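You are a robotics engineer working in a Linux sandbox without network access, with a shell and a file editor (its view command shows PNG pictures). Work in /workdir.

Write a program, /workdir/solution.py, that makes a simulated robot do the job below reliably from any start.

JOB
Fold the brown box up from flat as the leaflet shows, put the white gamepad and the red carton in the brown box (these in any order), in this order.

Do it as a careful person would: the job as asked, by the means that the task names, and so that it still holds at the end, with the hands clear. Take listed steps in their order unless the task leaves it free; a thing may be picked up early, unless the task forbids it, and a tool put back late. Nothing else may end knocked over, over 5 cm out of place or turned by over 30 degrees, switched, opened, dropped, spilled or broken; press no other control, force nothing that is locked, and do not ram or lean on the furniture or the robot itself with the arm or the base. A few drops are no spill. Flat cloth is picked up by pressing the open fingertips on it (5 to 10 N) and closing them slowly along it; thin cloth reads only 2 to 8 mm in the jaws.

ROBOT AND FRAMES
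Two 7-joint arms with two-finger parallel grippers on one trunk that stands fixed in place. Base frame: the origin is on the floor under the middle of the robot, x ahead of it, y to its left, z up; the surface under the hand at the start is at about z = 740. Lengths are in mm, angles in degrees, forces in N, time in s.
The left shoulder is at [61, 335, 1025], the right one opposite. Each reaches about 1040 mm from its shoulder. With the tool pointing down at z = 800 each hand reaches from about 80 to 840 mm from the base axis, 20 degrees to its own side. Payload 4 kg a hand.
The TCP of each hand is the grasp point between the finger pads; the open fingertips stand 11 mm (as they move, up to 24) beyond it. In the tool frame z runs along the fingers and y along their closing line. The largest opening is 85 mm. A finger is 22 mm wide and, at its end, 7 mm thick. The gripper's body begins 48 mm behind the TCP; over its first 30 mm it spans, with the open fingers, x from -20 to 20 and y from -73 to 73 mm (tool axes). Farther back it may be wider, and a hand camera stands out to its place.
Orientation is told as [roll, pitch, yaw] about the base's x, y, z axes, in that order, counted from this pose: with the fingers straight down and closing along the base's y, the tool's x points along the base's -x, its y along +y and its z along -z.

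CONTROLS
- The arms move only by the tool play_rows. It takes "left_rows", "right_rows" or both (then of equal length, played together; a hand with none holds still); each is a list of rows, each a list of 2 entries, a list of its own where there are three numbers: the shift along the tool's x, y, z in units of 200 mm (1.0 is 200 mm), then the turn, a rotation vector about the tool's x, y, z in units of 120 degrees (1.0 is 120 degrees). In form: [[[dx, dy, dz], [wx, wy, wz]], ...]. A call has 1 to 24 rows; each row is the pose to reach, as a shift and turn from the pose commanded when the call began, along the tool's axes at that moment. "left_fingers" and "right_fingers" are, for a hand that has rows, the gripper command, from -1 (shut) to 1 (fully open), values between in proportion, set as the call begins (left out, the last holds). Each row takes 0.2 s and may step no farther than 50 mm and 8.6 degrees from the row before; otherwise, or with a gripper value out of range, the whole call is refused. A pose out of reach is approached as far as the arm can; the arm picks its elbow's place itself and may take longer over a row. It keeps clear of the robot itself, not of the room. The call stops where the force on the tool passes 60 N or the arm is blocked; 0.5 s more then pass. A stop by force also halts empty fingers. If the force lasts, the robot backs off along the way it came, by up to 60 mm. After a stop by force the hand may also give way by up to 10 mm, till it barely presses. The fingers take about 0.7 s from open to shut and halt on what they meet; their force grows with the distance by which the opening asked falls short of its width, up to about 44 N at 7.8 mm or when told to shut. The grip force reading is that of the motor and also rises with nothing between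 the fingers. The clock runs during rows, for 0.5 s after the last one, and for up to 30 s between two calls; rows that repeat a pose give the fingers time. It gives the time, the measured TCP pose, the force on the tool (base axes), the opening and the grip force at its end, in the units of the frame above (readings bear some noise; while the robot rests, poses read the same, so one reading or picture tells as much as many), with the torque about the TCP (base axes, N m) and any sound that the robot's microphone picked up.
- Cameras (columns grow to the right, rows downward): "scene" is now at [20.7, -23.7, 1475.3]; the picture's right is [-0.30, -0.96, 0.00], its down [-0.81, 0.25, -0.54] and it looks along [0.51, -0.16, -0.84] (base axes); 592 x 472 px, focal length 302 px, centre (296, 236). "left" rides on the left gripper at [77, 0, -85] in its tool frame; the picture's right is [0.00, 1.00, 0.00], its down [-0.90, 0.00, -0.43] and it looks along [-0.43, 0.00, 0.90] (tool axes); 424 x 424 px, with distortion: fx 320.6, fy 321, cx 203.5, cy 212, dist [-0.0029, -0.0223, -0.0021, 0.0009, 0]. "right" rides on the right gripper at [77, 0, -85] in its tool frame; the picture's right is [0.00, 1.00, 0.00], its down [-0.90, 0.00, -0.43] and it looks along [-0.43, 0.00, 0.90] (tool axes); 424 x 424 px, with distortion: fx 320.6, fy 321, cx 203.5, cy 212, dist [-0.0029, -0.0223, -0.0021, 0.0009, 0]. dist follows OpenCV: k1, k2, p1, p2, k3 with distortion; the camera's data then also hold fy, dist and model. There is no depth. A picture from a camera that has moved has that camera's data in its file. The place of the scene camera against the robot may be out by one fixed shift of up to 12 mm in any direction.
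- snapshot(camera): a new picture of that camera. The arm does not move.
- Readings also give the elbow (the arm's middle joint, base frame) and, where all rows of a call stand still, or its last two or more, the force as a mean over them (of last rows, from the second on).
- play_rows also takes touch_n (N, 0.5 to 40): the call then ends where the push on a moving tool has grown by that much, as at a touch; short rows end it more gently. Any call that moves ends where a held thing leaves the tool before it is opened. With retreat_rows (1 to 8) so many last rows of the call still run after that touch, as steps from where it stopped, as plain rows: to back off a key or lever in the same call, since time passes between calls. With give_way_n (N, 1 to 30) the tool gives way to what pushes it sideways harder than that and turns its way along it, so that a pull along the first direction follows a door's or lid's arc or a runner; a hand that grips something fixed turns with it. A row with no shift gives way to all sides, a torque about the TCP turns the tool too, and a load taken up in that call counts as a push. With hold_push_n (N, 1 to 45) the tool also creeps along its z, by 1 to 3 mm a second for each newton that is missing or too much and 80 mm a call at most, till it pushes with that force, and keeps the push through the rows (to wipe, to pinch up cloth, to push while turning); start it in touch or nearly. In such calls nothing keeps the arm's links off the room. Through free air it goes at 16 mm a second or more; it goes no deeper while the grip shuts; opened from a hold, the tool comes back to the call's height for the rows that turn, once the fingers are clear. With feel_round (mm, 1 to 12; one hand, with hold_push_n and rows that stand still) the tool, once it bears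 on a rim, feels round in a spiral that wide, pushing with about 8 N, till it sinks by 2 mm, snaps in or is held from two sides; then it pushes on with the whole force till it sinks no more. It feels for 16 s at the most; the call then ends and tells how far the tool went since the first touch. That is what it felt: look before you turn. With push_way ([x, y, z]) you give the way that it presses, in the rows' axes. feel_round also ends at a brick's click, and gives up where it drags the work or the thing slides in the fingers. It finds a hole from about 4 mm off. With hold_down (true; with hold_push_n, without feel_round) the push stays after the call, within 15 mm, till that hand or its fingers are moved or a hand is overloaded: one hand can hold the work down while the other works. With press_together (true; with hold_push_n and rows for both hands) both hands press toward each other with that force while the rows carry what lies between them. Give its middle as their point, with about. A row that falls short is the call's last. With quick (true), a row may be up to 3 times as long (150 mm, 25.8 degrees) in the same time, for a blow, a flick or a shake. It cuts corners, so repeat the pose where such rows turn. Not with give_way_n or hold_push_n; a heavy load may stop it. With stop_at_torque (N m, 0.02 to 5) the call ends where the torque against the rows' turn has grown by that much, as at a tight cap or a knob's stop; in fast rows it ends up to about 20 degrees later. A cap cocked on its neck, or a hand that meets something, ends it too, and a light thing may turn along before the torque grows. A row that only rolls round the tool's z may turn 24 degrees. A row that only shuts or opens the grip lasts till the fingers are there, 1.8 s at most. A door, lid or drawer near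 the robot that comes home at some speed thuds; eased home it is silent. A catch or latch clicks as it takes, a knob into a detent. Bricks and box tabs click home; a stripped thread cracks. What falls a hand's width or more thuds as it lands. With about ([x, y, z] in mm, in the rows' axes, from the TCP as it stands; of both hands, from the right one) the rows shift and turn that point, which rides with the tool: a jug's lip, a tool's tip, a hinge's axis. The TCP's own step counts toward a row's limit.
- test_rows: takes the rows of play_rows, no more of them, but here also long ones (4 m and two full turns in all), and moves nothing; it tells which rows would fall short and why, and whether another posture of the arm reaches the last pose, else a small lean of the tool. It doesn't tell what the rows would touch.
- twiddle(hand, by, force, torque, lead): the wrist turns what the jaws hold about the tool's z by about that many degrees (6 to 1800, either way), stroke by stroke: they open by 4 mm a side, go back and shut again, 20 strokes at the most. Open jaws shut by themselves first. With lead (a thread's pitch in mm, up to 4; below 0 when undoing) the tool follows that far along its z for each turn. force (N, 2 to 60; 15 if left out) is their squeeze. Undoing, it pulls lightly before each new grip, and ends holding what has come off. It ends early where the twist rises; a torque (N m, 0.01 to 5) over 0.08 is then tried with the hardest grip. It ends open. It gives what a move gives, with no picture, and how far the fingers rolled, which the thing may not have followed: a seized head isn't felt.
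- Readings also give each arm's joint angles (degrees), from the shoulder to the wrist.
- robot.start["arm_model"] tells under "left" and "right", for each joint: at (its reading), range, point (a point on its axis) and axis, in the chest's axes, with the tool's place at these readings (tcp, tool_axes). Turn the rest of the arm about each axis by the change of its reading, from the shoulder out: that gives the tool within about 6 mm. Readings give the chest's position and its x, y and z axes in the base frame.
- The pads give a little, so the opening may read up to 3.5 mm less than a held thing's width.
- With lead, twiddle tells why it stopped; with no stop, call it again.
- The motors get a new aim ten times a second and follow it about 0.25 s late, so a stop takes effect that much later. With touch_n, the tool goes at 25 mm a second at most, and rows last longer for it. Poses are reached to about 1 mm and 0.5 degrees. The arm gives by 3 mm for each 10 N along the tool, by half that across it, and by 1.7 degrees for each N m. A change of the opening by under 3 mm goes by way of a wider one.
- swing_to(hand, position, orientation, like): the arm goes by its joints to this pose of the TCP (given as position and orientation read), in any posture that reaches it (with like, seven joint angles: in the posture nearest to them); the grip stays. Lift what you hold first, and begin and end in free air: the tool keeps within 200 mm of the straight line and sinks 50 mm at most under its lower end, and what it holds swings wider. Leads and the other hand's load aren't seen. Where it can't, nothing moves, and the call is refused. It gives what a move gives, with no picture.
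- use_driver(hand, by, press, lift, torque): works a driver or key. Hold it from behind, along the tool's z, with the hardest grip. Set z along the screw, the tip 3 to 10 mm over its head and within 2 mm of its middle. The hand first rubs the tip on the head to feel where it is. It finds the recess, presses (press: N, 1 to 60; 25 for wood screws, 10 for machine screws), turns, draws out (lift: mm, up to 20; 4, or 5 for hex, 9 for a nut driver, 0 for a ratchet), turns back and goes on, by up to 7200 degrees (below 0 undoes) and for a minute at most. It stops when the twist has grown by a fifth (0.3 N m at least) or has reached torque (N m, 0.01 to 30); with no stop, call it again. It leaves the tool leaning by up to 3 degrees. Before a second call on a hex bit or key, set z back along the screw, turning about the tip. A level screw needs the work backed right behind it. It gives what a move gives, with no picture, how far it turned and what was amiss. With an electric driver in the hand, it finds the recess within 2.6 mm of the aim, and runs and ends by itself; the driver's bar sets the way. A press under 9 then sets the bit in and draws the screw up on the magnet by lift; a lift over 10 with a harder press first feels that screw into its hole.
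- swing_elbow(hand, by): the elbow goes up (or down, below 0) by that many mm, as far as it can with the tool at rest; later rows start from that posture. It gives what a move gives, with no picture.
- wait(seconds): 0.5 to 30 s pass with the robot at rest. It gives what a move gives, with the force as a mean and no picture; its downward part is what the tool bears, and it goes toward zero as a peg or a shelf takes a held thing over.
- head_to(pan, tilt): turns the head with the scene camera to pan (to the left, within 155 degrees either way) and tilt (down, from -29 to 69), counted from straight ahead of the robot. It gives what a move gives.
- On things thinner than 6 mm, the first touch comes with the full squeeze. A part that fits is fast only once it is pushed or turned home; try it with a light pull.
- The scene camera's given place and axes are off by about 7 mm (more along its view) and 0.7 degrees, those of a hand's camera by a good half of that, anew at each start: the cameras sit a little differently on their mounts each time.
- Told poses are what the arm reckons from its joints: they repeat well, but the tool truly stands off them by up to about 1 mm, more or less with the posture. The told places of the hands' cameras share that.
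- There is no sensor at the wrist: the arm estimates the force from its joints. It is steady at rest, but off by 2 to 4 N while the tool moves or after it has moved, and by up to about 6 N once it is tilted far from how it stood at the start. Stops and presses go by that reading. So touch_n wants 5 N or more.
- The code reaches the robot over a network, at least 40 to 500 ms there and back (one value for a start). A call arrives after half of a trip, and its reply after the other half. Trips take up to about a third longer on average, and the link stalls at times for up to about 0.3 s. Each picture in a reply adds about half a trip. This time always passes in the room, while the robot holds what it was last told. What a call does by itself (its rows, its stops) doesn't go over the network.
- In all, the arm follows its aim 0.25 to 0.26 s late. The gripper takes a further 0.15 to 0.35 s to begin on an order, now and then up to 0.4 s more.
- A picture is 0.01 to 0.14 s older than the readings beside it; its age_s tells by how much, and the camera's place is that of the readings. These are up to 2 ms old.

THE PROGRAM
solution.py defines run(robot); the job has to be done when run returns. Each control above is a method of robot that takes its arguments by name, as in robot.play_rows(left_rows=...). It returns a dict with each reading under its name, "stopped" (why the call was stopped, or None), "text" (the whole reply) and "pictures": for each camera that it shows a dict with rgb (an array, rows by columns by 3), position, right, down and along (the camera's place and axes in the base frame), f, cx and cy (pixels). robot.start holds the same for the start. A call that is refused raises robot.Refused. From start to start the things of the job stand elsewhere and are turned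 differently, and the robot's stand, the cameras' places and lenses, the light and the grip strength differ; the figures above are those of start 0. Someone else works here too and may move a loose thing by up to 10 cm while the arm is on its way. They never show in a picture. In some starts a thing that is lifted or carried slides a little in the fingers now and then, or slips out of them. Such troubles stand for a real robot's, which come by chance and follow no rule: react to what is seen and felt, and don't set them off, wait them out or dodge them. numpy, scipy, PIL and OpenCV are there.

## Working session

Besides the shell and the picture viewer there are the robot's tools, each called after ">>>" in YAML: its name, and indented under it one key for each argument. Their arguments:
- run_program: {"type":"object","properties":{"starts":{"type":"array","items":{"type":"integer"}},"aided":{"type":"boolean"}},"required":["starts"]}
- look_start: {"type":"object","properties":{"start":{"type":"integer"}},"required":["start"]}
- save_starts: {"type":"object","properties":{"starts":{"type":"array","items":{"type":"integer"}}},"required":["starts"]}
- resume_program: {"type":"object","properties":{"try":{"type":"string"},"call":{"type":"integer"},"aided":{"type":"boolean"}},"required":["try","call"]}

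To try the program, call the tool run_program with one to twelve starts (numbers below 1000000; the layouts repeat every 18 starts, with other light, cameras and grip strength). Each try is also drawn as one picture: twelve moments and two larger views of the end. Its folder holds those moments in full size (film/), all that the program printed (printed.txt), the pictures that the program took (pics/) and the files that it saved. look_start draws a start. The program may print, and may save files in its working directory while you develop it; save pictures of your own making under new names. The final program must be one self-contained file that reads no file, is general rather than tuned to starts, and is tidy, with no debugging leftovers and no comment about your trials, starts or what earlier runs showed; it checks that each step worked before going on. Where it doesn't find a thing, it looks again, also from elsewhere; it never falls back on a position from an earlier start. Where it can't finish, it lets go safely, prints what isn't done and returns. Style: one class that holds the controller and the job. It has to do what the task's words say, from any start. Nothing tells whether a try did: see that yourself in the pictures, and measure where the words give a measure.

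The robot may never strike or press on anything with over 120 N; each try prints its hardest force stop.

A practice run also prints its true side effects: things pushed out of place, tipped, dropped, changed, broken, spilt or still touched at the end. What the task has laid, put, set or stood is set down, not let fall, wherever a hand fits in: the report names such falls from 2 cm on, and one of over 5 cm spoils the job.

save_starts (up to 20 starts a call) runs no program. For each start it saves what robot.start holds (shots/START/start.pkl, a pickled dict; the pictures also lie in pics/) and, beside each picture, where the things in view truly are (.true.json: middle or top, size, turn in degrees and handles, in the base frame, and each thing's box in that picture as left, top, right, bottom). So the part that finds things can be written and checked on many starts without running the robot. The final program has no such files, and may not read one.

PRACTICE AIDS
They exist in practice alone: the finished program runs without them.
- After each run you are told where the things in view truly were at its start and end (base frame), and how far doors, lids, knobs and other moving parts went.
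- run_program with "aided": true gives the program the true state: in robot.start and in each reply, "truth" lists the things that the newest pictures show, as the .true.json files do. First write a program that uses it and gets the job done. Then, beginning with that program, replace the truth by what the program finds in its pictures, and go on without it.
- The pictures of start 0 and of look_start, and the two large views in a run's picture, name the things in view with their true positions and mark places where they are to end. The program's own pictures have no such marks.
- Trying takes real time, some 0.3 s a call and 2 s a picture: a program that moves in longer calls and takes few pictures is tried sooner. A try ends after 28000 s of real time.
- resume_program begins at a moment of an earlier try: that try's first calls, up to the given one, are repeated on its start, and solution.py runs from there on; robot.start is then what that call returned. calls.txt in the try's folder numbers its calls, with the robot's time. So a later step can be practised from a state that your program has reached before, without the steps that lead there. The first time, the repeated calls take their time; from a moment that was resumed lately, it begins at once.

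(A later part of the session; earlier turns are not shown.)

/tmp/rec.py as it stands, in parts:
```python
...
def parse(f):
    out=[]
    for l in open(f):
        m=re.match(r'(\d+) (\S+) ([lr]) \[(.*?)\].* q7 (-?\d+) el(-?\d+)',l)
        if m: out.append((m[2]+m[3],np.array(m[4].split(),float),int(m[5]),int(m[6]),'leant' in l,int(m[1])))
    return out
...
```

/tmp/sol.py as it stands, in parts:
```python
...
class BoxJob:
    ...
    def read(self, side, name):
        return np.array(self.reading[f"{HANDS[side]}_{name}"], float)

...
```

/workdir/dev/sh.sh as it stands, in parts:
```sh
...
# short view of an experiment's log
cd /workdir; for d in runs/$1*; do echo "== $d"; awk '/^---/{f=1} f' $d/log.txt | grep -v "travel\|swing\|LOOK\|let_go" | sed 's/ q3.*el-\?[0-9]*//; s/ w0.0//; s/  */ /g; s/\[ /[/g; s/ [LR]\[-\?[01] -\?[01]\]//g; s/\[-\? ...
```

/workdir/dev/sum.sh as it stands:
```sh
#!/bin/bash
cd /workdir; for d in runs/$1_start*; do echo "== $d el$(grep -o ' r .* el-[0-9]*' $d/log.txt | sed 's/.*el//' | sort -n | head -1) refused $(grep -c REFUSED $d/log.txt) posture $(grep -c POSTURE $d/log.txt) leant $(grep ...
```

>>> run_program:
  starts: [92,102,103,96,94,91,93,107]
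  aided: true

```text
start 92: the program ran to its end; ended at 661 s after 242 calls; force stops 0; side effects: none; picture: runs/044_start92/film.png
truly, at the start (base frame, mm): brown box middle [434.0, -15.0, 741.0], turned -87.0 degrees; white gamepad middle [491.0, -409.0, 752.0], turned -12.0 degrees; brown box inside top [438.0, -15.0, 743.0], turned -87.0 degrees; red carton middle [642.0, -335.0, 755.0], turned -66.0 degrees; brown box front wall middle [336.0, -20.0, 741.0], turned to 0.0 degrees (shut 90.0, open 0.0); brown box left front ear middle [331.0, 115.0, 741.0], turned to 0.0 degrees (shut 90.0, open 0.0); brown box left outer wall middle [427.0, 125.0, 741.0], turned to 0.0 degrees (shut 90.0, open 0.0); brown box left wall top middle [425.0, 160.0, 741.0], turned to 0.0 degrees (shut 90.0, open 0.0); brown box back wall middle [532.0, -10.0, 741.0], turned to 0.0 degrees (shut 90.0, open 0.0); brown box right front ear middle [344.0, -154.0, 741.0], turned to 0.0 degrees (shut 90.0, open 0.0); brown box right outer wall middle [441.0, -155.0, 741.0], turned to 0.0 degrees (shut 90.0, open 0.0); brown box left back ear middle [524.0, 125.0, 741.0], turned to 0.0 degrees (shut 90.0, open 0.0); brown box left inner wall middle [424.0, 194.0, 741.0], turned to 0.0 degrees (shut 90.0, open 0.0); brown box right wall top middle [443.0, -189.0, 741.0], turned to 0.0 degrees (shut 90.0, open 0.0); brown box right back ear middle [537.0, -145.0, 741.0], turned to 0.0 degrees (shut 90.0, open 0.0); brown box right inner wall middle [445.0, -224.0, 741.0], turned to 0.0 degrees (shut 90.0, open 0.0)
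truly, at the end (base frame, mm): brown box middle [432.0, -15.0, 741.0], turned -88.0 degrees; white gamepad middle [428.0, 6.0, 755.0], turned -88.0 degrees; brown box inside top [436.0, -15.0, 743.0], turned -88.0 degrees; red carton middle [433.0, -86.0, 758.0], turned 3.0 degrees; swab tube middle [405.0, 354.0, 780.0], turned -90.0 degrees; red tube cap middle [405.0, 291.0, 750.0], turned 90.0 degrees; brown box right wall top middle [436.0, -120.0, 804.0], turned to 93.7 degrees (shut 90.0, open 0.0); blue spray cap middle [405.0, 417.0, 753.0], turned 90.0 degrees; dusting brush middle [405.0, 480.0, 777.0], turned -90.0 degrees; brown box left wall top middle [427.0, 90.0, 804.0], turned to 93.8 degrees (shut 90.0, open 0.0); black tray middle [570.0, 425.0, 754.0], turned -90.0 degrees; brown box right outer wall middle [436.0, -123.0, 773.0], turned to 89.6 degrees (shut 90.0, open 0.0); brown box right inner wall middle [436.0, -116.0, 773.0], turned to 85.6 degrees (shut 90.0, open 0.0); brown box right back ear middle [474.0, -118.0, 773.0], turned to 89.6 degrees (shut 90.0, open 0.0); brown box left outer wall middle [427.0, 94.0, 773.0], turned to 89.6 degrees (shut 90.0, open 0.0); brown box left inner wall middle [427.0, 86.0, 773.0], turned to 85.6 degrees (shut 90.0, open 0.0)
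truly, parts that move: brown box front wall turns from 90 (shut) to 0 (open) degrees: 0 at the start, 0 to 149 on the way, 88.8 at the end; brown box left front ear turns from 90 (shut) to 0 (open) degrees: 0 at the start, -36.4 to 161.1 on the way, 89.6 at the end; brown box left outer wall turns from 90 (shut) to 0 (open) degrees: 0 at the start, 0 to 90.4 on the way, 89.6 at the end; brown box left wall top turns from 90 (shut) to 0 (open) degrees: 0 at the start, 0 to 98.8 on the way, 93.8 at the end; brown box back wall turns from 90 (shut) to 0 (open) degrees: 0 at the start, 0 to 146.9 on the way, 87.1 at the end; brown box right front ear turns from 90 (shut) to 0 (open) degrees: 0 at the start, -36.4 to 162.9 on the way, 89.6 at the end; brown box right outer wall turns from 90 (shut) to 0 (open) degrees: 0 at the start, 0 to 90.4 on the way, 89.6 at the end; brown box left back ear turns from 90 (shut) to 0 (open) degrees: 0 at the start, -27.9 to 158.5 on the way, 89.6 at the end
True ['white gamepad', 'red carton']

start 102: the program ran to its end; ended at 638 s after 247 calls; force stops 0; side effects: none; picture: runs/044_start102/film.png
truly, at the start (base frame, mm): brown box middle [480.0, 6.0, 741.0], turned 142.0 degrees; white gamepad middle [447.0, -415.0, 752.0], turned -28.0 degrees; brown box inside top [478.0, 3.0, 743.0], turned 142.0 degrees; red carton middle [468.0, -308.0, 755.0], turned -79.0 degrees; brown box right outer wall middle [370.0, 92.0, 741.0], turned to 0.0 degrees (shut 90.0, open 0.0); brown box front wall middle [541.0, 83.0, 741.0], turned to 0.0 degrees (shut 90.0, open 0.0); brown box right front ear middle [433.0, 165.0, 741.0], turned to 0.0 degrees (shut 90.0, open 0.0); brown box right wall top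 middle [342.0, 113.0, 741.0], turned to 0.0 degrees (shut 90.0, open 0.0); brown box back wall middle [420.0, -71.0, 741.0], turned to 0.0 degrees (shut 90.0, open 0.0); brown box right inner wall middle [315.0, 135.0, 741.0], turned to 0.0 degrees (shut 90.0, open 0.0); brown box right back ear middle [315.0, 13.0, 741.0], turned to 0.0 degrees (shut 90.0, open 0.0); red tube cap middle [405.0, 291.0, 750.0], turned 90.0 degrees; brown box left front ear middle [646.0, -1.0, 741.0], turned to 0.0 degrees (shut 90.0, open 0.0); brown box left outer wall middle [591.0, -80.0, 741.0], turned to 0.0 degrees (shut 90.0, open 0.0); brown box left back ear middle [527.0, -153.0, 741.0], turned to 0.0 degrees (shut 90.0, open 0.0); swab tube middle [405.0, 354.0, 780.0], turned -90.0 degrees
truly, at the end (base frame, mm): brown box middle [484.0, 9.0, 741.0], turned 143.0 degrees; white gamepad middle [467.0, 23.0, 755.0], turned -37.0 degrees; brown box inside top [481.0, 5.0, 743.0], turned 143.0 degrees; red carton middle [540.0, -34.0, 758.0], turned -127.0 degrees; swab tube middle [405.0, 354.0, 780.0], turned -90.0 degrees; red tube cap middle [405.0, 291.0, 750.0], turned 90.0 degrees; blue spray cap middle [405.0, 417.0, 753.0], turned 90.0 degrees; dusting brush middle [405.0, 480.0, 777.0], turned -90.0 degrees; black tray middle [570.0, 425.0, 754.0], turned -90.0 degrees; brown box right wall top middle [400.0, 72.0, 804.0], turned to 94.1 degrees (shut 90.0, open 0.0); pocket spray middle [405.0, 543.0, 783.0], turned -90.0 degrees; brown box right outer wall middle [397.0, 74.0, 773.0], turned to 89.6 degrees (shut 90.0, open 0.0); brown box right inner wall middle [403.0, 70.0, 773.0], turned to 85.3 degrees (shut 90.0, open 0.0); brown box left wall top middle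 [568.0, -55.0, 805.0], turned to 89.9 degrees (shut 90.0, open 0.0); brown box front wall middle [525.0, 63.0, 773.0], turned to 87.4 degrees (shut 90.0, open 0.0); brown box back wall middle [443.0, -45.0, 773.0], turned to 89.7 degrees (shut 90.0, open 0.0)
truly, parts that move: brown box right outer wall turns from 90 (shut) to 0 (open) degrees: 0 at the start, 0 to 90.4 on the way, 89.6 at the end; brown box front wall turns from 90 (shut) to 0 (open) degrees: 0 at the start, 0 to 148.1 on the way, 87.4 at the end; brown box right front ear turns from 90 (shut) to 0 (open) degrees: 0 at the start, -32.7 to 159.6 on the way, 89.6 at the end; brown box right wall top turns from 90 (shut) to 0 (open) degrees: 0 at the start, 0 to 99 on the way, 94.1 at the end; brown box back wall turns from 90 (shut) to 0 (open) degrees: 0 at the start, 0 to 150.7 on the way, 89.7 at the end; brown box right inner wall turns from 90 (shut) to 0 (open) degrees: 0 at the start, 0 to 108 on the way, 85.3 at the end; brown box right back ear turns from 90 (shut) to 0 (open) degrees: 0 at the start, -43.3 to 161.5 on the way, 89.6 at the end; brown box left front ear turns from 90 (shut) to 0 (open) degrees: 0 at the start, -32.7 to 160.3 on the way, 89.6 at the end
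True ['white gamepad', 'red carton']

start 103: the program ran to its end; ended at 609 s after 238 calls; force stops 0; side effects: none; picture: runs/044_start103/film.png
truly, at the start (base frame, mm): brown box middle [355.0, -5.0, 741.0], turned -54.0 degrees; white gamepad middle [533.0, -343.0, 752.0], turned -149.0 degrees; brown box inside top [358.0, -2.0, 743.0], turned -54.0 degrees; red carton middle [288.0, -321.0, 755.0], turned -147.0 degrees; brown box back wall middle [434.0, 53.0, 741.0], turned to 0.0 degrees (shut 90.0, open 0.0); brown box front wall middle [275.0, -62.0, 741.0], turned to 0.0 degrees (shut 90.0, open 0.0); brown box right outer wall middle [437.0, -118.0, 741.0], turned to 0.0 degrees (shut 90.0, open 0.0); brown box right back ear middle [512.0, -57.0, 741.0], turned to 0.0 degrees (shut 90.0, open 0.0); brown box left outer wall middle [273.0, 109.0, 741.0], turned to 0.0 degrees (shut 90.0, open 0.0); brown box right wall top middle [457.0, -146.0, 741.0], turned to 0.0 degrees (shut 90.0, open 0.0); brown box right inner wall middle [477.0, -174.0, 741.0], turned to 0.0 degrees (shut 90.0, open 0.0); brown box right front ear middle [355.0, -171.0, 741.0], turned to 0.0 degrees (shut 90.0, open 0.0); brown box left back ear middle [354.0, 161.0, 741.0], turned to 0.0 degrees (shut 90.0, open 0.0); brown box left front ear middle [197.0, 48.0, 741.0], turned to 0.0 degrees (shut 90.0, open 0.0); brown box left wall top middle [252.0, 137.0, 741.0], turned to 0.0 degrees (shut 90.0, open 0.0); brown box left inner wall middle [232.0, 165.0, 741.0], turned to 0.0 degrees (shut 90.0, open 0.0)
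truly, at the end (base frame, mm): brown box middle [356.0, -4.0, 741.0], turned -53.0 degrees; white gamepad middle [343.0, 13.0, 755.0], turned 127.0 degrees; brown box inside top [359.0, -2.0, 743.0], turned -53.0 degrees; red carton middle [400.0, -62.0, 758.0], turned -144.0 degrees; swab tube middle [305.0, 354.0, 780.0], turned -90.0 degrees; black tray middle [470.0, 425.0, 754.0], turned -90.0 degrees; red tube cap middle [305.0, 291.0, 750.0], turned 90.0 degrees; brown box right wall top middle [419.0, -88.0, 804.0], turned to 94.2 degrees (shut 90.0, open 0.0); blue spray cap middle [305.0, 417.0, 753.0], turned 90.0 degrees; dusting brush middle [305.0, 480.0, 777.0], turned -90.0 degrees; brown box right outer wall middle [421.0, -91.0, 773.0], turned to 89.6 degrees (shut 90.0, open 0.0); brown box right inner wall middle [417.0, -85.0, 773.0], turned to 85.1 degrees (shut 90.0, open 0.0); brown box left wall top middle [294.0, 81.0, 804.0], turned to 93.7 degrees (shut 90.0, open 0.0); care kit leaflet middle [719.0, 415.0, 873.0], turned -90.0 degrees; pocket spray middle [305.0, 543.0, 783.0], turned -90.0 degrees; brown box left outer wall middle [292.0, 83.0, 773.0], turned to 89.6 degrees (shut 90.0, open 0.0)
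truly, parts that move: brown box back wall turns from 90 (shut) to 0 (open) degrees: 0 at the start, 0 to 149.3 on the way, 87.5 at the end; brown box front wall turns from 90 (shut) to 0 (open) degrees: 0 at the start, 0 to 147.9 on the way, 87.4 at the end; brown box right outer wall turns from 90 (shut) to 0 (open) degrees: 0 at the start, 0 to 90.4 on the way, 89.6 at the end; brown box right back ear turns from 90 (shut) to 0 (open) degrees: 0 at the start, -38 to 158.5 on the way, 89.6 at the end; brown box left outer wall turns from 90 (shut) to 0 (open) degrees: 0 at the start, 0 to 90.4 on the way, 89.6 at the end; brown box right wall top turns from 90 (shut) to 0 (open) degrees: 0 at the start, 0 to 99.9 on the way, 94.2 at the end; brown box right inner wall turns from 90 (shut) to 0 (open) degrees: 0 at the start, 0 to 109.9 on the way, 85.1 at the end; brown box right front ear turns from 90 (shut) to 0 (open) degrees: 0 at the start, -31.8 to 160.5 on the way, 89.6 at the end
True ['white gamepad', 'red carton']

start 96: the program ran to its end; ended at 606 s after 236 calls; force stops 0; side effects: none; picture: runs/044_start96/film.png
truly, at the start (base frame, mm): brown box middle [513.0, -55.0, 741.0], turned -94.0 degrees; white gamepad middle [534.0, -390.0, 752.0], turned -77.0 degrees; brown box inside top [517.0, -55.0, 743.0], turned -94.0 degrees; red carton middle [372.0, -284.0, 755.0], turned 61.0 degrees; brown box front wall middle [415.0, -47.0, 741.0], turned to 0.0 degrees (shut 90.0, open 0.0); brown box left front ear middle [427.0, 87.0, 741.0], turned to 0.0 degrees (shut 90.0, open 0.0); brown box right inner wall middle [498.0, -263.0, 741.0], turned to 0.0 degrees (shut 90.0, open 0.0); brown box right wall top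 middle [500.0, -229.0, 741.0], turned to 0.0 degrees (shut 90.0, open 0.0); brown box left outer wall middle [524.0, 85.0, 741.0], turned to 0.0 degrees (shut 90.0, open 0.0); brown box left wall top middle [526.0, 120.0, 741.0], turned to 0.0 degrees (shut 90.0, open 0.0); brown box right outer wall middle [503.0, -194.0, 741.0], turned to 0.0 degrees (shut 90.0, open 0.0); brown box right front ear middle [407.0, -182.0, 741.0], turned to 0.0 degrees (shut 90.0, open 0.0); brown box left inner wall middle [529.0, 154.0, 741.0], turned to 0.0 degrees (shut 90.0, open 0.0); brown box right back ear middle [600.0, -196.0, 741.0], turned to 0.0 degrees (shut 90.0, open 0.0); brown box back wall middle [611.0, -62.0, 741.0], turned to 0.0 degrees (shut 90.0, open 0.0); brown box left back ear middle [620.0, 73.0, 741.0], turned to 0.0 degrees (shut 90.0, open 0.0)
truly, at the end (base frame, mm): brown box middle [517.0, -55.0, 741.0], turned -94.0 degrees; white gamepad middle [517.0, -34.0, 755.0], turned -94.0 degrees; brown box inside top [521.0, -56.0, 743.0], turned -94.0 degrees; red carton middle [509.0, -128.0, 758.0], turned -5.0 degrees; swab tube middle [405.0, 354.0, 780.0], turned -90.0 degrees; brown box right wall top middle [509.0, -160.0, 804.0], turned to 93.5 degrees (shut 90.0, open 0.0); red tube cap middle [405.0, 291.0, 750.0], turned 90.0 degrees; blue spray cap middle [405.0, 417.0, 753.0], turned 90.0 degrees; brown box right outer wall middle [508.0, -163.0, 773.0], turned to 89.6 degrees (shut 90.0, open 0.0); brown box right inner wall middle [509.0, -156.0, 773.0], turned to 85.9 degrees (shut 90.0, open 0.0); dusting brush middle [405.0, 480.0, 777.0], turned -90.0 degrees; black tray middle [570.0, 425.0, 754.0], turned -90.0 degrees; pocket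 spray middle [405.0, 543.0, 783.0], turned -90.0 degrees; brown box left wall top middle [525.0, 50.0, 804.0], turned to 93.7 degrees (shut 90.0, open 0.0); brown box front wall middle [450.0, -50.0, 773.0], turned to 89.0 degrees (shut 90.0, open 0.0); brown box left outer wall middle [525.0, 53.0, 773.0], turned to 89.6 degrees (shut 90.0, open 0.0)
truly, parts that move: brown box front wall turns from 90 (shut) to 0 (open) degrees: 0 at the start, 0 to 149.4 on the way, 89 at the end; brown box left front ear turns from 90 (shut) to 0 (open) degrees: 0 at the start, -38.3 to 161.6 on the way, 89.6 at the end; brown box right inner wall turns from 90 (shut) to 0 (open) degrees: 0 at the start, 0 to 110.6 on the way, 85.9 at the end; brown box right wall top turns from 90 (shut) to 0 (open) degrees: 0 at the start, 0 to 98.6 on the way, 93.5 at the end; brown box left outer wall turns from 90 (shut) to 0 (open) degrees: 0 at the start, 0 to 90.4 on the way, 89.6 at the end; brown box left wall top turns from 90 (shut) to 0 (open) degrees: 0 at the start, 0 to 99.3 on the way, 93.7 at the end; brown box right outer wall turns from 90 (shut) to 0 (open) degrees: 0 at the start, 0 to 90.5 on the way, 89.6 at the end; brown box right front ear turns from 90 (shut) to 0 (open) degrees: 0 at the start, -38.3 to 161.8 on the way, 89.6 at the end
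True ['white gamepad', 'red carton']

start 94: the program ran to its end; ended at 561 s after 240 calls; force stops 0; side effects: none; picture: runs/044_start94/film.png
truly, at the start (base frame, mm): brown box middle [626.0, 17.0, 741.0], turned 81.0 degrees; white gamepad middle [726.0, -367.0, 752.0], turned 55.0 degrees; brown box inside top [622.0, 17.0, 743.0], turned 81.0 degrees; red carton middle [562.0, -404.0, 755.0], turned -145.0 degrees; brown box back wall middle [529.0, 32.0, 741.0], turned to 0.0 degrees (shut 90.0, open 0.0); brown box left back ear middle [509.0, -102.0, 741.0], turned to 0.0 degrees (shut 90.0, open 0.0); brown box right back ear middle [551.0, 165.0, 741.0], turned to 0.0 degrees (shut 90.0, open 0.0); brown box left outer wall middle [604.0, -122.0, 741.0], turned to 0.0 degrees (shut 90.0, open 0.0); brown box right outer wall middle [647.0, 155.0, 741.0], turned to 0.0 degrees (shut 90.0, open 0.0); brown box left inner wall middle [594.0, -190.0, 741.0], turned to 0.0 degrees (shut 90.0, open 0.0); brown box left wall top middle [599.0, -156.0, 741.0], turned to 0.0 degrees (shut 90.0, open 0.0); brown box right wall top middle [652.0, 189.0, 741.0], turned to 0.0 degrees (shut 90.0, open 0.0); brown box front wall middle [723.0, 2.0, 741.0], turned to 0.0 degrees (shut 90.0, open 0.0); brown box right inner wall middle [657.0, 223.0, 741.0], turned to 0.0 degrees (shut 90.0, open 0.0); red tube cap middle [605.0, 291.0, 750.0], turned 90.0 degrees; brown box left front ear middle [701.0, -131.0, 741.0], turned to 0.0 degrees (shut 90.0, open 0.0)
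truly, at the end (base frame, mm): brown box middle [623.0, 18.0, 741.0], turned 81.0 degrees; white gamepad middle [627.0, 39.0, 755.0], turned 81.0 degrees; brown box inside top [619.0, 19.0, 743.0], turned 81.0 degrees; red carton middle [613.0, -53.0, 758.0], turned 172.0 degrees; swab tube middle [605.0, 354.0, 780.0], turned -90.0 degrees; red tube cap middle [605.0, 291.0, 750.0], turned 90.0 degrees; blue spray cap middle [605.0, 417.0, 753.0], turned 90.0 degrees; dusting brush middle [605.0, 480.0, 777.0], turned -90.0 degrees; brown box right wall top middle [640.0, 122.0, 805.0], turned to 84.5 degrees (shut 90.0, open 0.0); brown box left wall top middle [607.0, -86.0, 805.0], turned to 90.0 degrees (shut 90.0, open 0.0); brown box right outer wall middle [640.0, 125.0, 773.0], turned to 89.6 degrees (shut 90.0, open 0.0); brown box left outer wall middle [606.0, -89.0, 773.0], turned to 89.5 degrees (shut 90.0, open 0.0); brown box right inner wall middle [639.0, 118.0, 774.0], turned to 94.8 degrees (shut 90.0, open 0.0); pocket spray middle [605.0, 543.0, 783.0], turned -90.0 degrees; brown box back wall middle [556.0, 29.0, 773.0], turned to 87.8 degrees (shut 90.0, open 0.0); brown box right front ear middle [678.0, 116.0, 774.0], turned to 89.6 degrees (shut 90.0, open 0.0)
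truly, parts that move: brown box back wall turns from 90 (shut) to 0 (open) degrees: 0 at the start, 0 to 148.2 on the way, 87.8 at the end; brown box left back ear turns from 90 (shut) to 0 (open) degrees: 0 at the start, -33.1 to 161.8 on the way, 89.6 at the end; brown box right back ear turns from 90 (shut) to 0 (open) degrees: 0 at the start, -33.1 to 160.3 on the way, 89.6 at the end; brown box left outer wall turns from 90 (shut) to 0 (open) degrees: 0 at the start, 0 to 90.4 on the way, 89.5 at the end; brown box right outer wall turns from 90 (shut) to 0 (open) degrees: 0 at the start, 0 to 90.4 on the way, 89.6 at the end; brown box left inner wall turns from 90 (shut) to 0 (open) degrees: 0 at the start, -0.1 to 108.5 on the way, 89.3 at the end; brown box left wall top turns from 90 (shut) to 0 (open) degrees: 0 at the start, 0 to 98.4 on the way, 90 at the end; brown box right wall top turns from 90 (shut) to 0 (open) degrees: 0 at the start, 0 to 98.8 on the way, 84.5 at the end
True ['white gamepad', 'red carton']

start 91: the program ran to its end; ended at 632 s after 241 calls; force stops 0; side effects: none; picture: runs/044_start91/film.png
truly, at the start (base frame, mm): brown box middle [516.0, -26.0, 741.0], turned 129.0 degrees; white gamepad middle [463.0, -399.0, 752.0], turned 66.0 degrees; brown box inside top [513.0, -29.0, 743.0], turned 129.0 degrees; red carton middle [578.0, -340.0, 755.0], turned -172.0 degrees; brown box right front ear middle [507.0, 139.0, 741.0], turned to 0.0 degrees (shut 90.0, open 0.0); brown box front wall middle [592.0, 35.0, 741.0], turned to 0.0 degrees (shut 90.0, open 0.0); brown box right outer wall middle [428.0, 83.0, 741.0], turned to 0.0 degrees (shut 90.0, open 0.0); brown box right wall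 top middle [406.0, 110.0, 741.0], turned to 0.0 degrees (shut 90.0, open 0.0); brown box right inner wall middle [385.0, 137.0, 741.0], turned to 0.0 degrees (shut 90.0, open 0.0); brown box right back ear middle [356.0, 18.0, 741.0], turned to 0.0 degrees (shut 90.0, open 0.0); brown box back wall middle [439.0, -88.0, 741.0], turned to 0.0 degrees (shut 90.0, open 0.0); red tube cap middle [455.0, 291.0, 750.0], turned 90.0 degrees; brown box left front ear middle [676.0, -71.0, 741.0], turned to 0.0 degrees (shut 90.0, open 0.0); brown box left outer wall middle [603.0, -136.0, 741.0], turned to 0.0 degrees (shut 90.0, open 0.0); swab tube middle [455.0, 354.0, 780.0], turned -90.0 degrees; brown box left back ear middle [525.0, -192.0, 741.0], turned to 0.0 degrees (shut 90.0, open 0.0)
truly, at the end (base frame, mm): brown box middle [519.0, -25.0, 741.0], turned 130.0 degrees; white gamepad middle [504.0, -8.0, 755.0], turned 130.0 degrees; brown box inside top [516.0, -28.0, 743.0], turned 130.0 degrees; red carton middle [564.0, -80.0, 758.0], turned -140.0 degrees; swab tube middle [455.0, 354.0, 780.0], turned -90.0 degrees; red tube cap middle [455.0, 291.0, 750.0], turned 90.0 degrees; blue spray cap middle [455.0, 417.0, 753.0], turned 90.0 degrees; dusting brush middle [455.0, 480.0, 777.0], turned -90.0 degrees; brown box left back ear middle [558.0, -130.0, 773.0], turned to 89.6 degrees (shut 90.0, open 0.0); brown box left wall top middle [587.0, -106.0, 805.0], turned to 86.3 degrees (shut 90.0, open 0.0); brown box right wall top middle [451.0, 55.0, 804.0], turned to 91.9 degrees (shut 90.0, open 0.0); black tray middle [620.0, 425.0, 754.0], turned -90.0 degrees; pocket spray middle [455.0, 543.0, 783.0], turned -90.0 degrees; brown box back wall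 middle [467.0, -69.0, 773.0], turned to 87.9 degrees (shut 90.0, open 0.0); brown box left outer wall middle [589.0, -108.0, 773.0], turned to 89.5 degrees (shut 90.0, open 0.0); brown box right outer wall middle [449.0, 58.0, 773.0], turned to 89.5 degrees (shut 90.0, open 0.0)
truly, parts that move: brown box right front ear turns from 90 (shut) to 0 (open) degrees: 0 at the start, -27.9 to 159 on the way, 89.6 at the end; brown box front wall turns from 90 (shut) to 0 (open) degrees: 0 at the start, 0 to 147 on the way, 87.3 at the end; brown box right outer wall turns from 90 (shut) to 0 (open) degrees: 0 at the start, 0 to 90.4 on the way, 89.5 at the end; brown box right wall top turns from 90 (shut) to 0 (open) degrees: 0 at the start, 0 to 99.1 on the way, 91.9 at the end; brown box right inner wall turns from 90 (shut) to 0 (open) degrees: 0 at the start, 0 to 110.9 on the way, 87.4 at the end; brown box right back ear turns from 90 (shut) to 0 (open) degrees: 0 at the start, -37.2 to 161.3 on the way, 89.6 at the end; brown box back wall turns from 90 (shut) to 0 (open) degrees: 0 at the start, 0 to 149.1 on the way, 87.9 at the end; brown box left front ear turns from 90 (shut) to 0 (open) degrees: 0 at the start, -27.9 to 159.1 on the way, 89.6 at the end
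True ['white gamepad', 'red carton']

start 93: the program ran to its end; ended at 623 s after 245 calls; force stops 0; side effects: none; picture: runs/044_start93/film.png
truly, at the start (base frame, mm): brown box middle [515.0, 51.0, 741.0], turned 62.0 degrees; white gamepad middle [471.0, -350.0, 752.0], turned 3.0 degrees; brown box inside top [511.0, 53.0, 743.0], turned 62.0 degrees; red carton middle [589.0, -245.0, 755.0], turned -131.0 degrees; brown box right outer wall middle [581.0, 174.0, 741.0], turned to 0.0 degrees (shut 90.0, open 0.0); brown box back wall middle [428.0, 98.0, 741.0], turned to 0.0 degrees (shut 90.0, open 0.0); brown box right back ear middle [493.0, 216.0, 741.0], turned to 0.0 degrees (shut 90.0, open 0.0); brown box right wall top middle [598.0, 205.0, 741.0], turned to 0.0 degrees (shut 90.0, open 0.0); brown box front wall middle [601.0, 4.0, 741.0], turned to 0.0 degrees (shut 90.0, open 0.0); brown box right front ear middle [664.0, 124.0, 741.0], turned to 0.0 degrees (shut 90.0, open 0.0); brown box right inner wall middle [614.0, 235.0, 741.0], turned to 0.0 degrees (shut 90.0, open 0.0); brown box left outer wall middle [448.0, -72.0, 741.0], turned to 0.0 degrees (shut 90.0, open 0.0); brown box left back ear middle [365.0, -22.0, 741.0], turned to 0.0 degrees (shut 90.0, open 0.0); red tube cap middle [405.0, 291.0, 750.0], turned 90.0 degrees; brown box left front ear middle [536.0, -114.0, 741.0], turned to 0.0 degrees (shut 90.0, open 0.0); brown box left wall top middle [431.0, -103.0, 741.0], turned to 0.0 degrees (shut 90.0, open 0.0)
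truly, at the end (base frame, mm): brown box middle [517.0, 50.0, 741.0], turned 61.0 degrees; white gamepad middle [526.0, 68.0, 755.0], turned 61.0 degrees; brown box inside top [514.0, 52.0, 743.0], turned 61.0 degrees; red carton middle [481.0, -15.0, 758.0], turned 151.0 degrees; swab tube middle [405.0, 354.0, 780.0], turned -90.0 degrees; red tube cap middle [405.0, 291.0, 750.0], turned 90.0 degrees; blue spray cap middle [405.0, 417.0, 753.0], turned 90.0 degrees; brown box right wall top middle [568.0, 142.0, 804.0], turned to 92.4 degrees (shut 90.0, open 0.0); dusting brush middle [405.0, 480.0, 777.0], turned -90.0 degrees; black tray middle [570.0, 425.0, 754.0], turned -90.0 degrees; brown box right outer wall middle [569.0, 145.0, 773.0], turned to 89.6 degrees (shut 90.0, open 0.0); brown box right inner wall middle [566.0, 139.0, 773.0], turned to 87.0 degrees (shut 90.0, open 0.0); brown box back wall middle [459.0, 81.0, 773.0], turned to 90.3 degrees (shut 90.0, open 0.0); pocket spray middle [405.0, 543.0, 783.0], turned -90.0 degrees; brown box left wall top middle [467.0, -43.0, 804.0], turned to 92.6 degrees (shut 90.0, open 0.0); brown box left front ear middle [501.0, -61.0, 773.0], turned to 89.6 degrees (shut 90.0, open 0.0)
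truly, parts that move: brown box right outer wall turns from 90 (shut) to 0 (open) degrees: 0 at the start, 0 to 90.4 on the way, 89.6 at the end; brown box back wall turns from 90 (shut) to 0 (open) degrees: 0 at the start, 0 to 151.5 on the way, 90.3 at the end; brown box right back ear turns from 90 (shut) to 0 (open) degrees: 0 at the start, -46.4 to 160.6 on the way, 89.6 at the end; brown box right wall top turns from 90 (shut) to 0 (open) degrees: 0 at the start, 0 to 98.9 on the way, 92.4 at the end; brown box front wall turns from 90 (shut) to 0 (open) degrees: 0 at the start, 0 to 146.8 on the way, 87.1 at the end; brown box right front ear turns from 90 (shut) to 0 (open) degrees: 0 at the start, -27.9 to 159.4 on the way, 89.6 at the end; brown box right inner wall turns from 90 (shut) to 0 (open) degrees: 0 at the start, 0 to 110.8 on the way, 87 at the end; brown box left outer wall turns from 90 (shut) to 0 (open) degrees: 0 at the start, 0 to 90.4 on the way, 89.6 at the end
True ['white gamepad', 'red carton']

start 107: the program ran to its end; ended at 568 s after 236 calls; force stops 0; side effects: none; picture: runs/044_start107/film.png
truly, at the start (base frame, mm): brown box middle [460.0, -36.0, 741.0], turned 101.0 degrees; white gamepad middle [474.0, -370.0, 752.0], turned -162.0 degrees; brown box inside top [456.0, -36.0, 743.0], turned 101.0 degrees; red carton middle [639.0, -196.0, 755.0], turned -37.0 degrees; brown box right outer wall middle [433.0, 102.0, 741.0], turned to 0.0 degrees (shut 90.0, open 0.0); brown box right wall top middle [426.0, 136.0, 741.0], turned to 0.0 degrees (shut 90.0, open 0.0); brown box right inner wall middle [419.0, 170.0, 741.0], turned to 0.0 degrees (shut 90.0, open 0.0); brown box right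 front ear middle [529.0, 116.0, 741.0], turned to 0.0 degrees (shut 90.0, open 0.0); brown box right back ear middle [339.0, 78.0, 741.0], turned to 0.0 degrees (shut 90.0, open 0.0); brown box left inner wall middle [501.0, -241.0, 741.0], turned to 0.0 degrees (shut 90.0, open 0.0); brown box front wall middle [556.0, -16.0, 741.0], turned to 0.0 degrees (shut 90.0, open 0.0); brown box left wall top middle [494.0, -207.0, 741.0], turned to 0.0 degrees (shut 90.0, open 0.0); brown box back wall middle [364.0, -55.0, 741.0], turned to 0.0 degrees (shut 90.0, open 0.0); red tube cap middle [405.0, 291.0, 750.0], turned 90.0 degrees; brown box left outer wall middle [488.0, -173.0, 741.0], turned to 0.0 degrees (shut 90.0, open 0.0); swab tube middle [405.0, 354.0, 780.0], turned -90.0 degrees
truly, at the end (base frame, mm): brown box middle [461.0, -37.0, 741.0], turned 101.0 degrees; white gamepad middle [454.0, -16.0, 755.0], turned -79.0 degrees; brown box inside top [457.0, -37.0, 743.0], turned 101.0 degrees; red carton middle [472.0, -107.0, 758.0], turned 11.0 degrees; swab tube middle [405.0, 354.0, 780.0], turned -90.0 degrees; red tube cap middle [405.0, 291.0, 750.0], turned 90.0 degrees; brown box left wall top middle [481.0, -140.0, 804.0], turned to 92.7 degrees (shut 90.0, open 0.0); blue spray cap middle [405.0, 417.0, 753.0], turned 90.0 degrees; brown box left back ear middle [445.0, -147.0, 772.0], turned to 89.6 degrees (shut 90.0, open 0.0); dusting brush middle [405.0, 480.0, 777.0], turned -90.0 degrees; brown box left outer wall middle [481.0, -143.0, 773.0], turned to 89.6 degrees (shut 90.0, open 0.0); brown box left inner wall middle [480.0, -136.0, 773.0], turned to 86.6 degrees (shut 90.0, open 0.0); black tray middle [570.0, 425.0, 754.0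], turned -90.0 degrees; brown box right wall top middle [440.0, 67.0, 804.0], turned to 93.0 degrees (shut 90.0, open 0.0); pocket spray middle [405.0, 543.0, 783.0], turned -90.0 degrees; brown box right outer wall middle [440.0, 70.0, 773.0], turned to 89.6 degrees (shut 90.0, open 0.0)
truly, parts that move: brown box right outer wall turns from 90 (shut) to 0 (open) degrees: 0 at the start, 0 to 90.4 on the way, 89.6 at the end; brown box right wall top turns from 90 (shut) to 0 (open) degrees: 0 at the start, 0 to 99 on the way, 93 at the end; brown box right inner wall turns from 90 (shut) to 0 (open) degrees: 0 at the start, 0 to 109.9 on the way, 86.3 at the end; brown box right front ear turns from 90 (shut) to 0 (open) degrees: 0 at the start, -27.9 to 158.9 on the way, 89.6 at the end; brown box right back ear turns from 90 (shut) to 0 (open) degrees: 0 at the start, -40.9 to 160.9 on the way, 89.6 at the end; brown box left inner wall turns from 90 (shut) to 0 (open) degrees: 0 at the start, 0 to 111.8 on the way, 86.6 at the end; brown box front wall turns from 90 (shut) to 0 (open) degrees: 0 at the start, 0 to 146.9 on the way, 87.1 at the end; brown box left wall top turns from 90 (shut) to 0 (open) degrees: 0 at the start, 0 to 98.7 on the way, 92.7 at the end
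True ['white gamepad', 'red carton']
```

```bash
cd /workdir; dev/sum.sh 044
```

```text
== runs/044_start102 el-349 refused 1 posture 0 leant 0:  Done: the box is folded up and both things lie in it. 
== runs/044_start103 el-326 refused 0 posture 4 leant 0:  Done: the box is folded up and both things lie in it. 
== runs/044_start107 el-320 refused 0 posture 0 leant 0:  Done: the box is folded up and both things lie in it. 
== runs/044_start91 el-342 refused 0 posture 0 leant 0:  Done: the box is folded up and both things lie in it. 
== runs/044_start92 el-341 refused 0 posture 4 leant 0:  Done: the box is folded up and both things lie in it. 
== runs/044_start93 el-322 refused 0 posture 0 leant 0:  Done: the box is folded up and both things lie in it. 
== runs/044_start94 el-335 refused 0 posture 0 leant 0:  Done: the box is folded up and both things lie in it. 
== runs/044_start96 el-336 refused 0 posture 0 leant 0:  Done: the box is folded up and both things lie in it. 
```

```bash
cd /workdir; mkdir -p dev/v044; cp dev/p?_*.py dev/v044/; for d in runs/044_start* runs/043_start8*; do echo -n "$d: "; grep "click\|STEP lock" $d/log.txt | sed 's/^\([0-9]*\) \([a-z_]*\).*!\(.*\)/\2:\3/; s/STEP lock_end.*/|/' | sed 's/sound: //; s/heard//' | cut -c1-60 | tr '\n' ' '; echo; done | cut -c1-260 | head -8; grep -A14 "held thing left" runs/030_start46/log.txt | grep -A14 "^572 carry" | grep -v "travel\|swing" | sed 's/ q3.*el-\?[0-9]*//; s/ F[0-9]* N[0-9]*//g; s/ [LR]\[[^]]*\]//g; s/  */ /g' | cut -c1-170; grep STEP runs/030_start46/log.txt | tail -3
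```

```text
runs/044_start102: pinch:: click, click | pinch:: click, click | 
runs/044_start103: pinch:: click, click | pinch:: click, click | 
runs/044_start107: pinch:: click, click | pinch:: click, click | 
runs/044_start91: lock_end:: click, click | pinch:: click, click | 
runs/044_start92: pinch:: click, click | pinch:: click, click | 
runs/044_start93: pinch:: click, click | pinch:: click, click | 
runs/044_start94: pinch:: click, click | pinch:: click, click | 
runs/044_start96: pinch:: click, click | pinch:: click, click | 
572 carry r [ 128.4 -142.3 100.9] e0.0 F[-1. 3.5 0.3] w48.1d thing left the tool; the commanded pose is now the measured one
 LOOK 34 r t576 s0.99 [1. 3.4 0.4] est true
STEP put_in ('red carton', 0) False t579
 ITEM 36 red carton [ 575.4 -302.3 54.7] s0.91 ([557.0, -291.0, 755.0], -135.0, 0)
 ITEM 37 red carton [ 556.6 -292.4 43.9] s0.85 ([557.0, -291.0, 755.0], -135.0, 0)
589 lower r [ 167.9 -171.9 8.4] e0.7 F[-1.4 1.6 1.5] w85.3 [1. 3.4 0.4]
591 pick r [ 168. -171.9 8.9] e0.5 F[-1.3 1.5 4. ] w60.0 [1. 3.4 0.4]
STEP put_in ('white gamepad', 0) True t557
STEP put_in ('red carton', 0) False t579
STEP put_in ('red carton', 1) True t606
```

View /workdir/runs/044_start94/film.png

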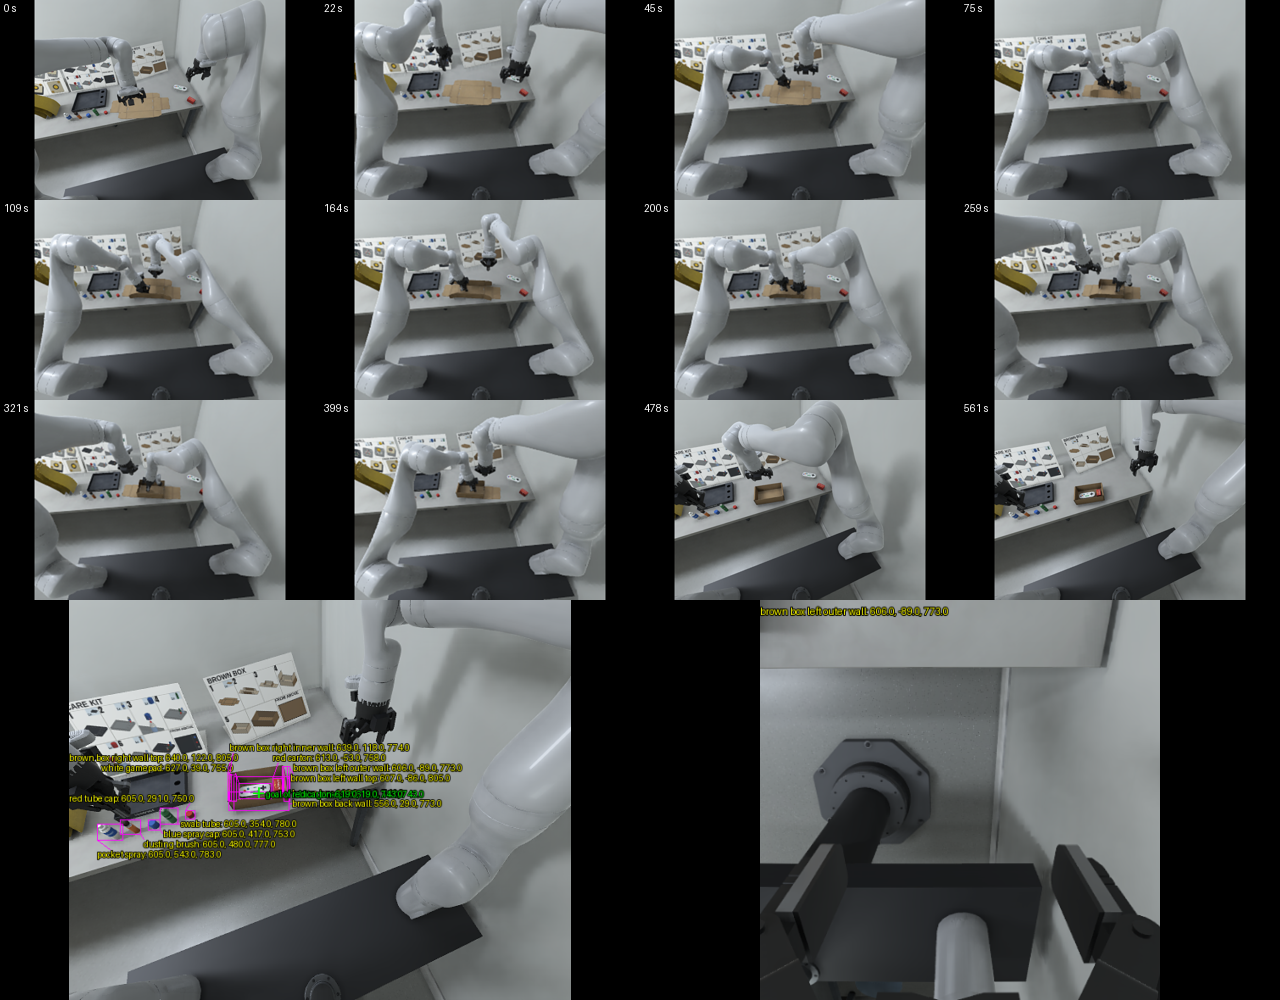

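```bash
cd /workdir; cat dev/run_final.py; echo ...; tail -c 200 dev/p5_items.py; echo ...; cat dev/p?_*.py dev/run_final.py > /tmp/sol.py; awk 'length>120{print FILENAME": "FNR": "length": "$0}' dev/p?_*.py; python3 - <<'E'
import ast
t=ast.parse(open('/tmp/sol.py').read())
def walk(body):
    for n in body:
        if isinstance(n,ast.ClassDef): yield from walk(n.body)
        elif isinstance(n,ast.FunctionDef): yield n
print([n.name for n in walk(t.body) if not ast.get_docstring(n)])
src=open('/tmp/sol.py').read()
import re
print('unused',[n.name for n in walk(t.body) if len(re.findall(r'\b'+n.name+r'\b',src))<2], [c for c in set(re.findall(r'\b[A-Z][A-Z_]+\b',src)) if len(re.findall(r'\b'+c+r'\b',src))<2])
E
python3 -m pyflakes /tmp/sol.py 2>&1 | head
```

```text
def run(robot):
    BoxJob(robot).do()
...
elf.take_posture(side)
        self.fold_box()
        self.pack()

    def clear_hands(self):
        self.put_back()
        self.withdraw()
        for side in SIDES:
            self.park(side)


...
dev/p3_look.py: 36: 122:             fit = fit_outline(lambda guess: [remounted(view, [guess[hand, k] for k in range(6)]) for hand, view in views],
dev/p3_look.py: 37: 123:                               "brown", box_panels, {**dict.fromkeys(spread, 0.0), **rough_box(views[-1][1], self.box, {})},
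dev/p3_look.py: 54: 122:             near = [("wall", sx) for sx in SIDES] + [("ear", sx, side) for sx in SIDES] + [("rise", side), ("roll", side)]
dev/p4_fold.py: 17: 121:         force = min(38, 31 / np.linalg.norm(self.pushing(side, touch, way) - touch))    # a greater lag counts as blocked
dev/p4_fold.py: 169: 123:             lift = [self.pushing(sy, at(out, z, a, 9), (push, 0, 2)) for a in (15, 27, 40, 53, 66, 78, 86, 86, 86, 86, 70)]
dev/p4_fold.py: 188: 123:         over = [self.straddle(sy, *end_point(90, roll, 41, off), 50) for roll, off in [(45, 6)] * 3 + [(70, 4), (90, 1.3)]]
dev/p4_fold.py: 212: 121:             self.pinch(sy, [self.straddle(sy, HALF_Y - width, 32 - width * sin(slant), width + 9, slant)] * 2, width + 9)
['cos', 'sin', 'wrap', 'to_thing', 'ear_outline', 'project', 'sample', 'carton_face', 'blank_face', 'silhouette', '__init__', 'read', 'look', 'fold_wall', 'put_in', 'pack', 'work', 'clear_hands', 'run']
unused ['__init__', 'run'] ['MORPH_CLOSE', 'TM_CCOEFF_NORMED', 'TM_CCOEFF', 'INTER_LINEAR']
python3.13: No module named pyflakes
```

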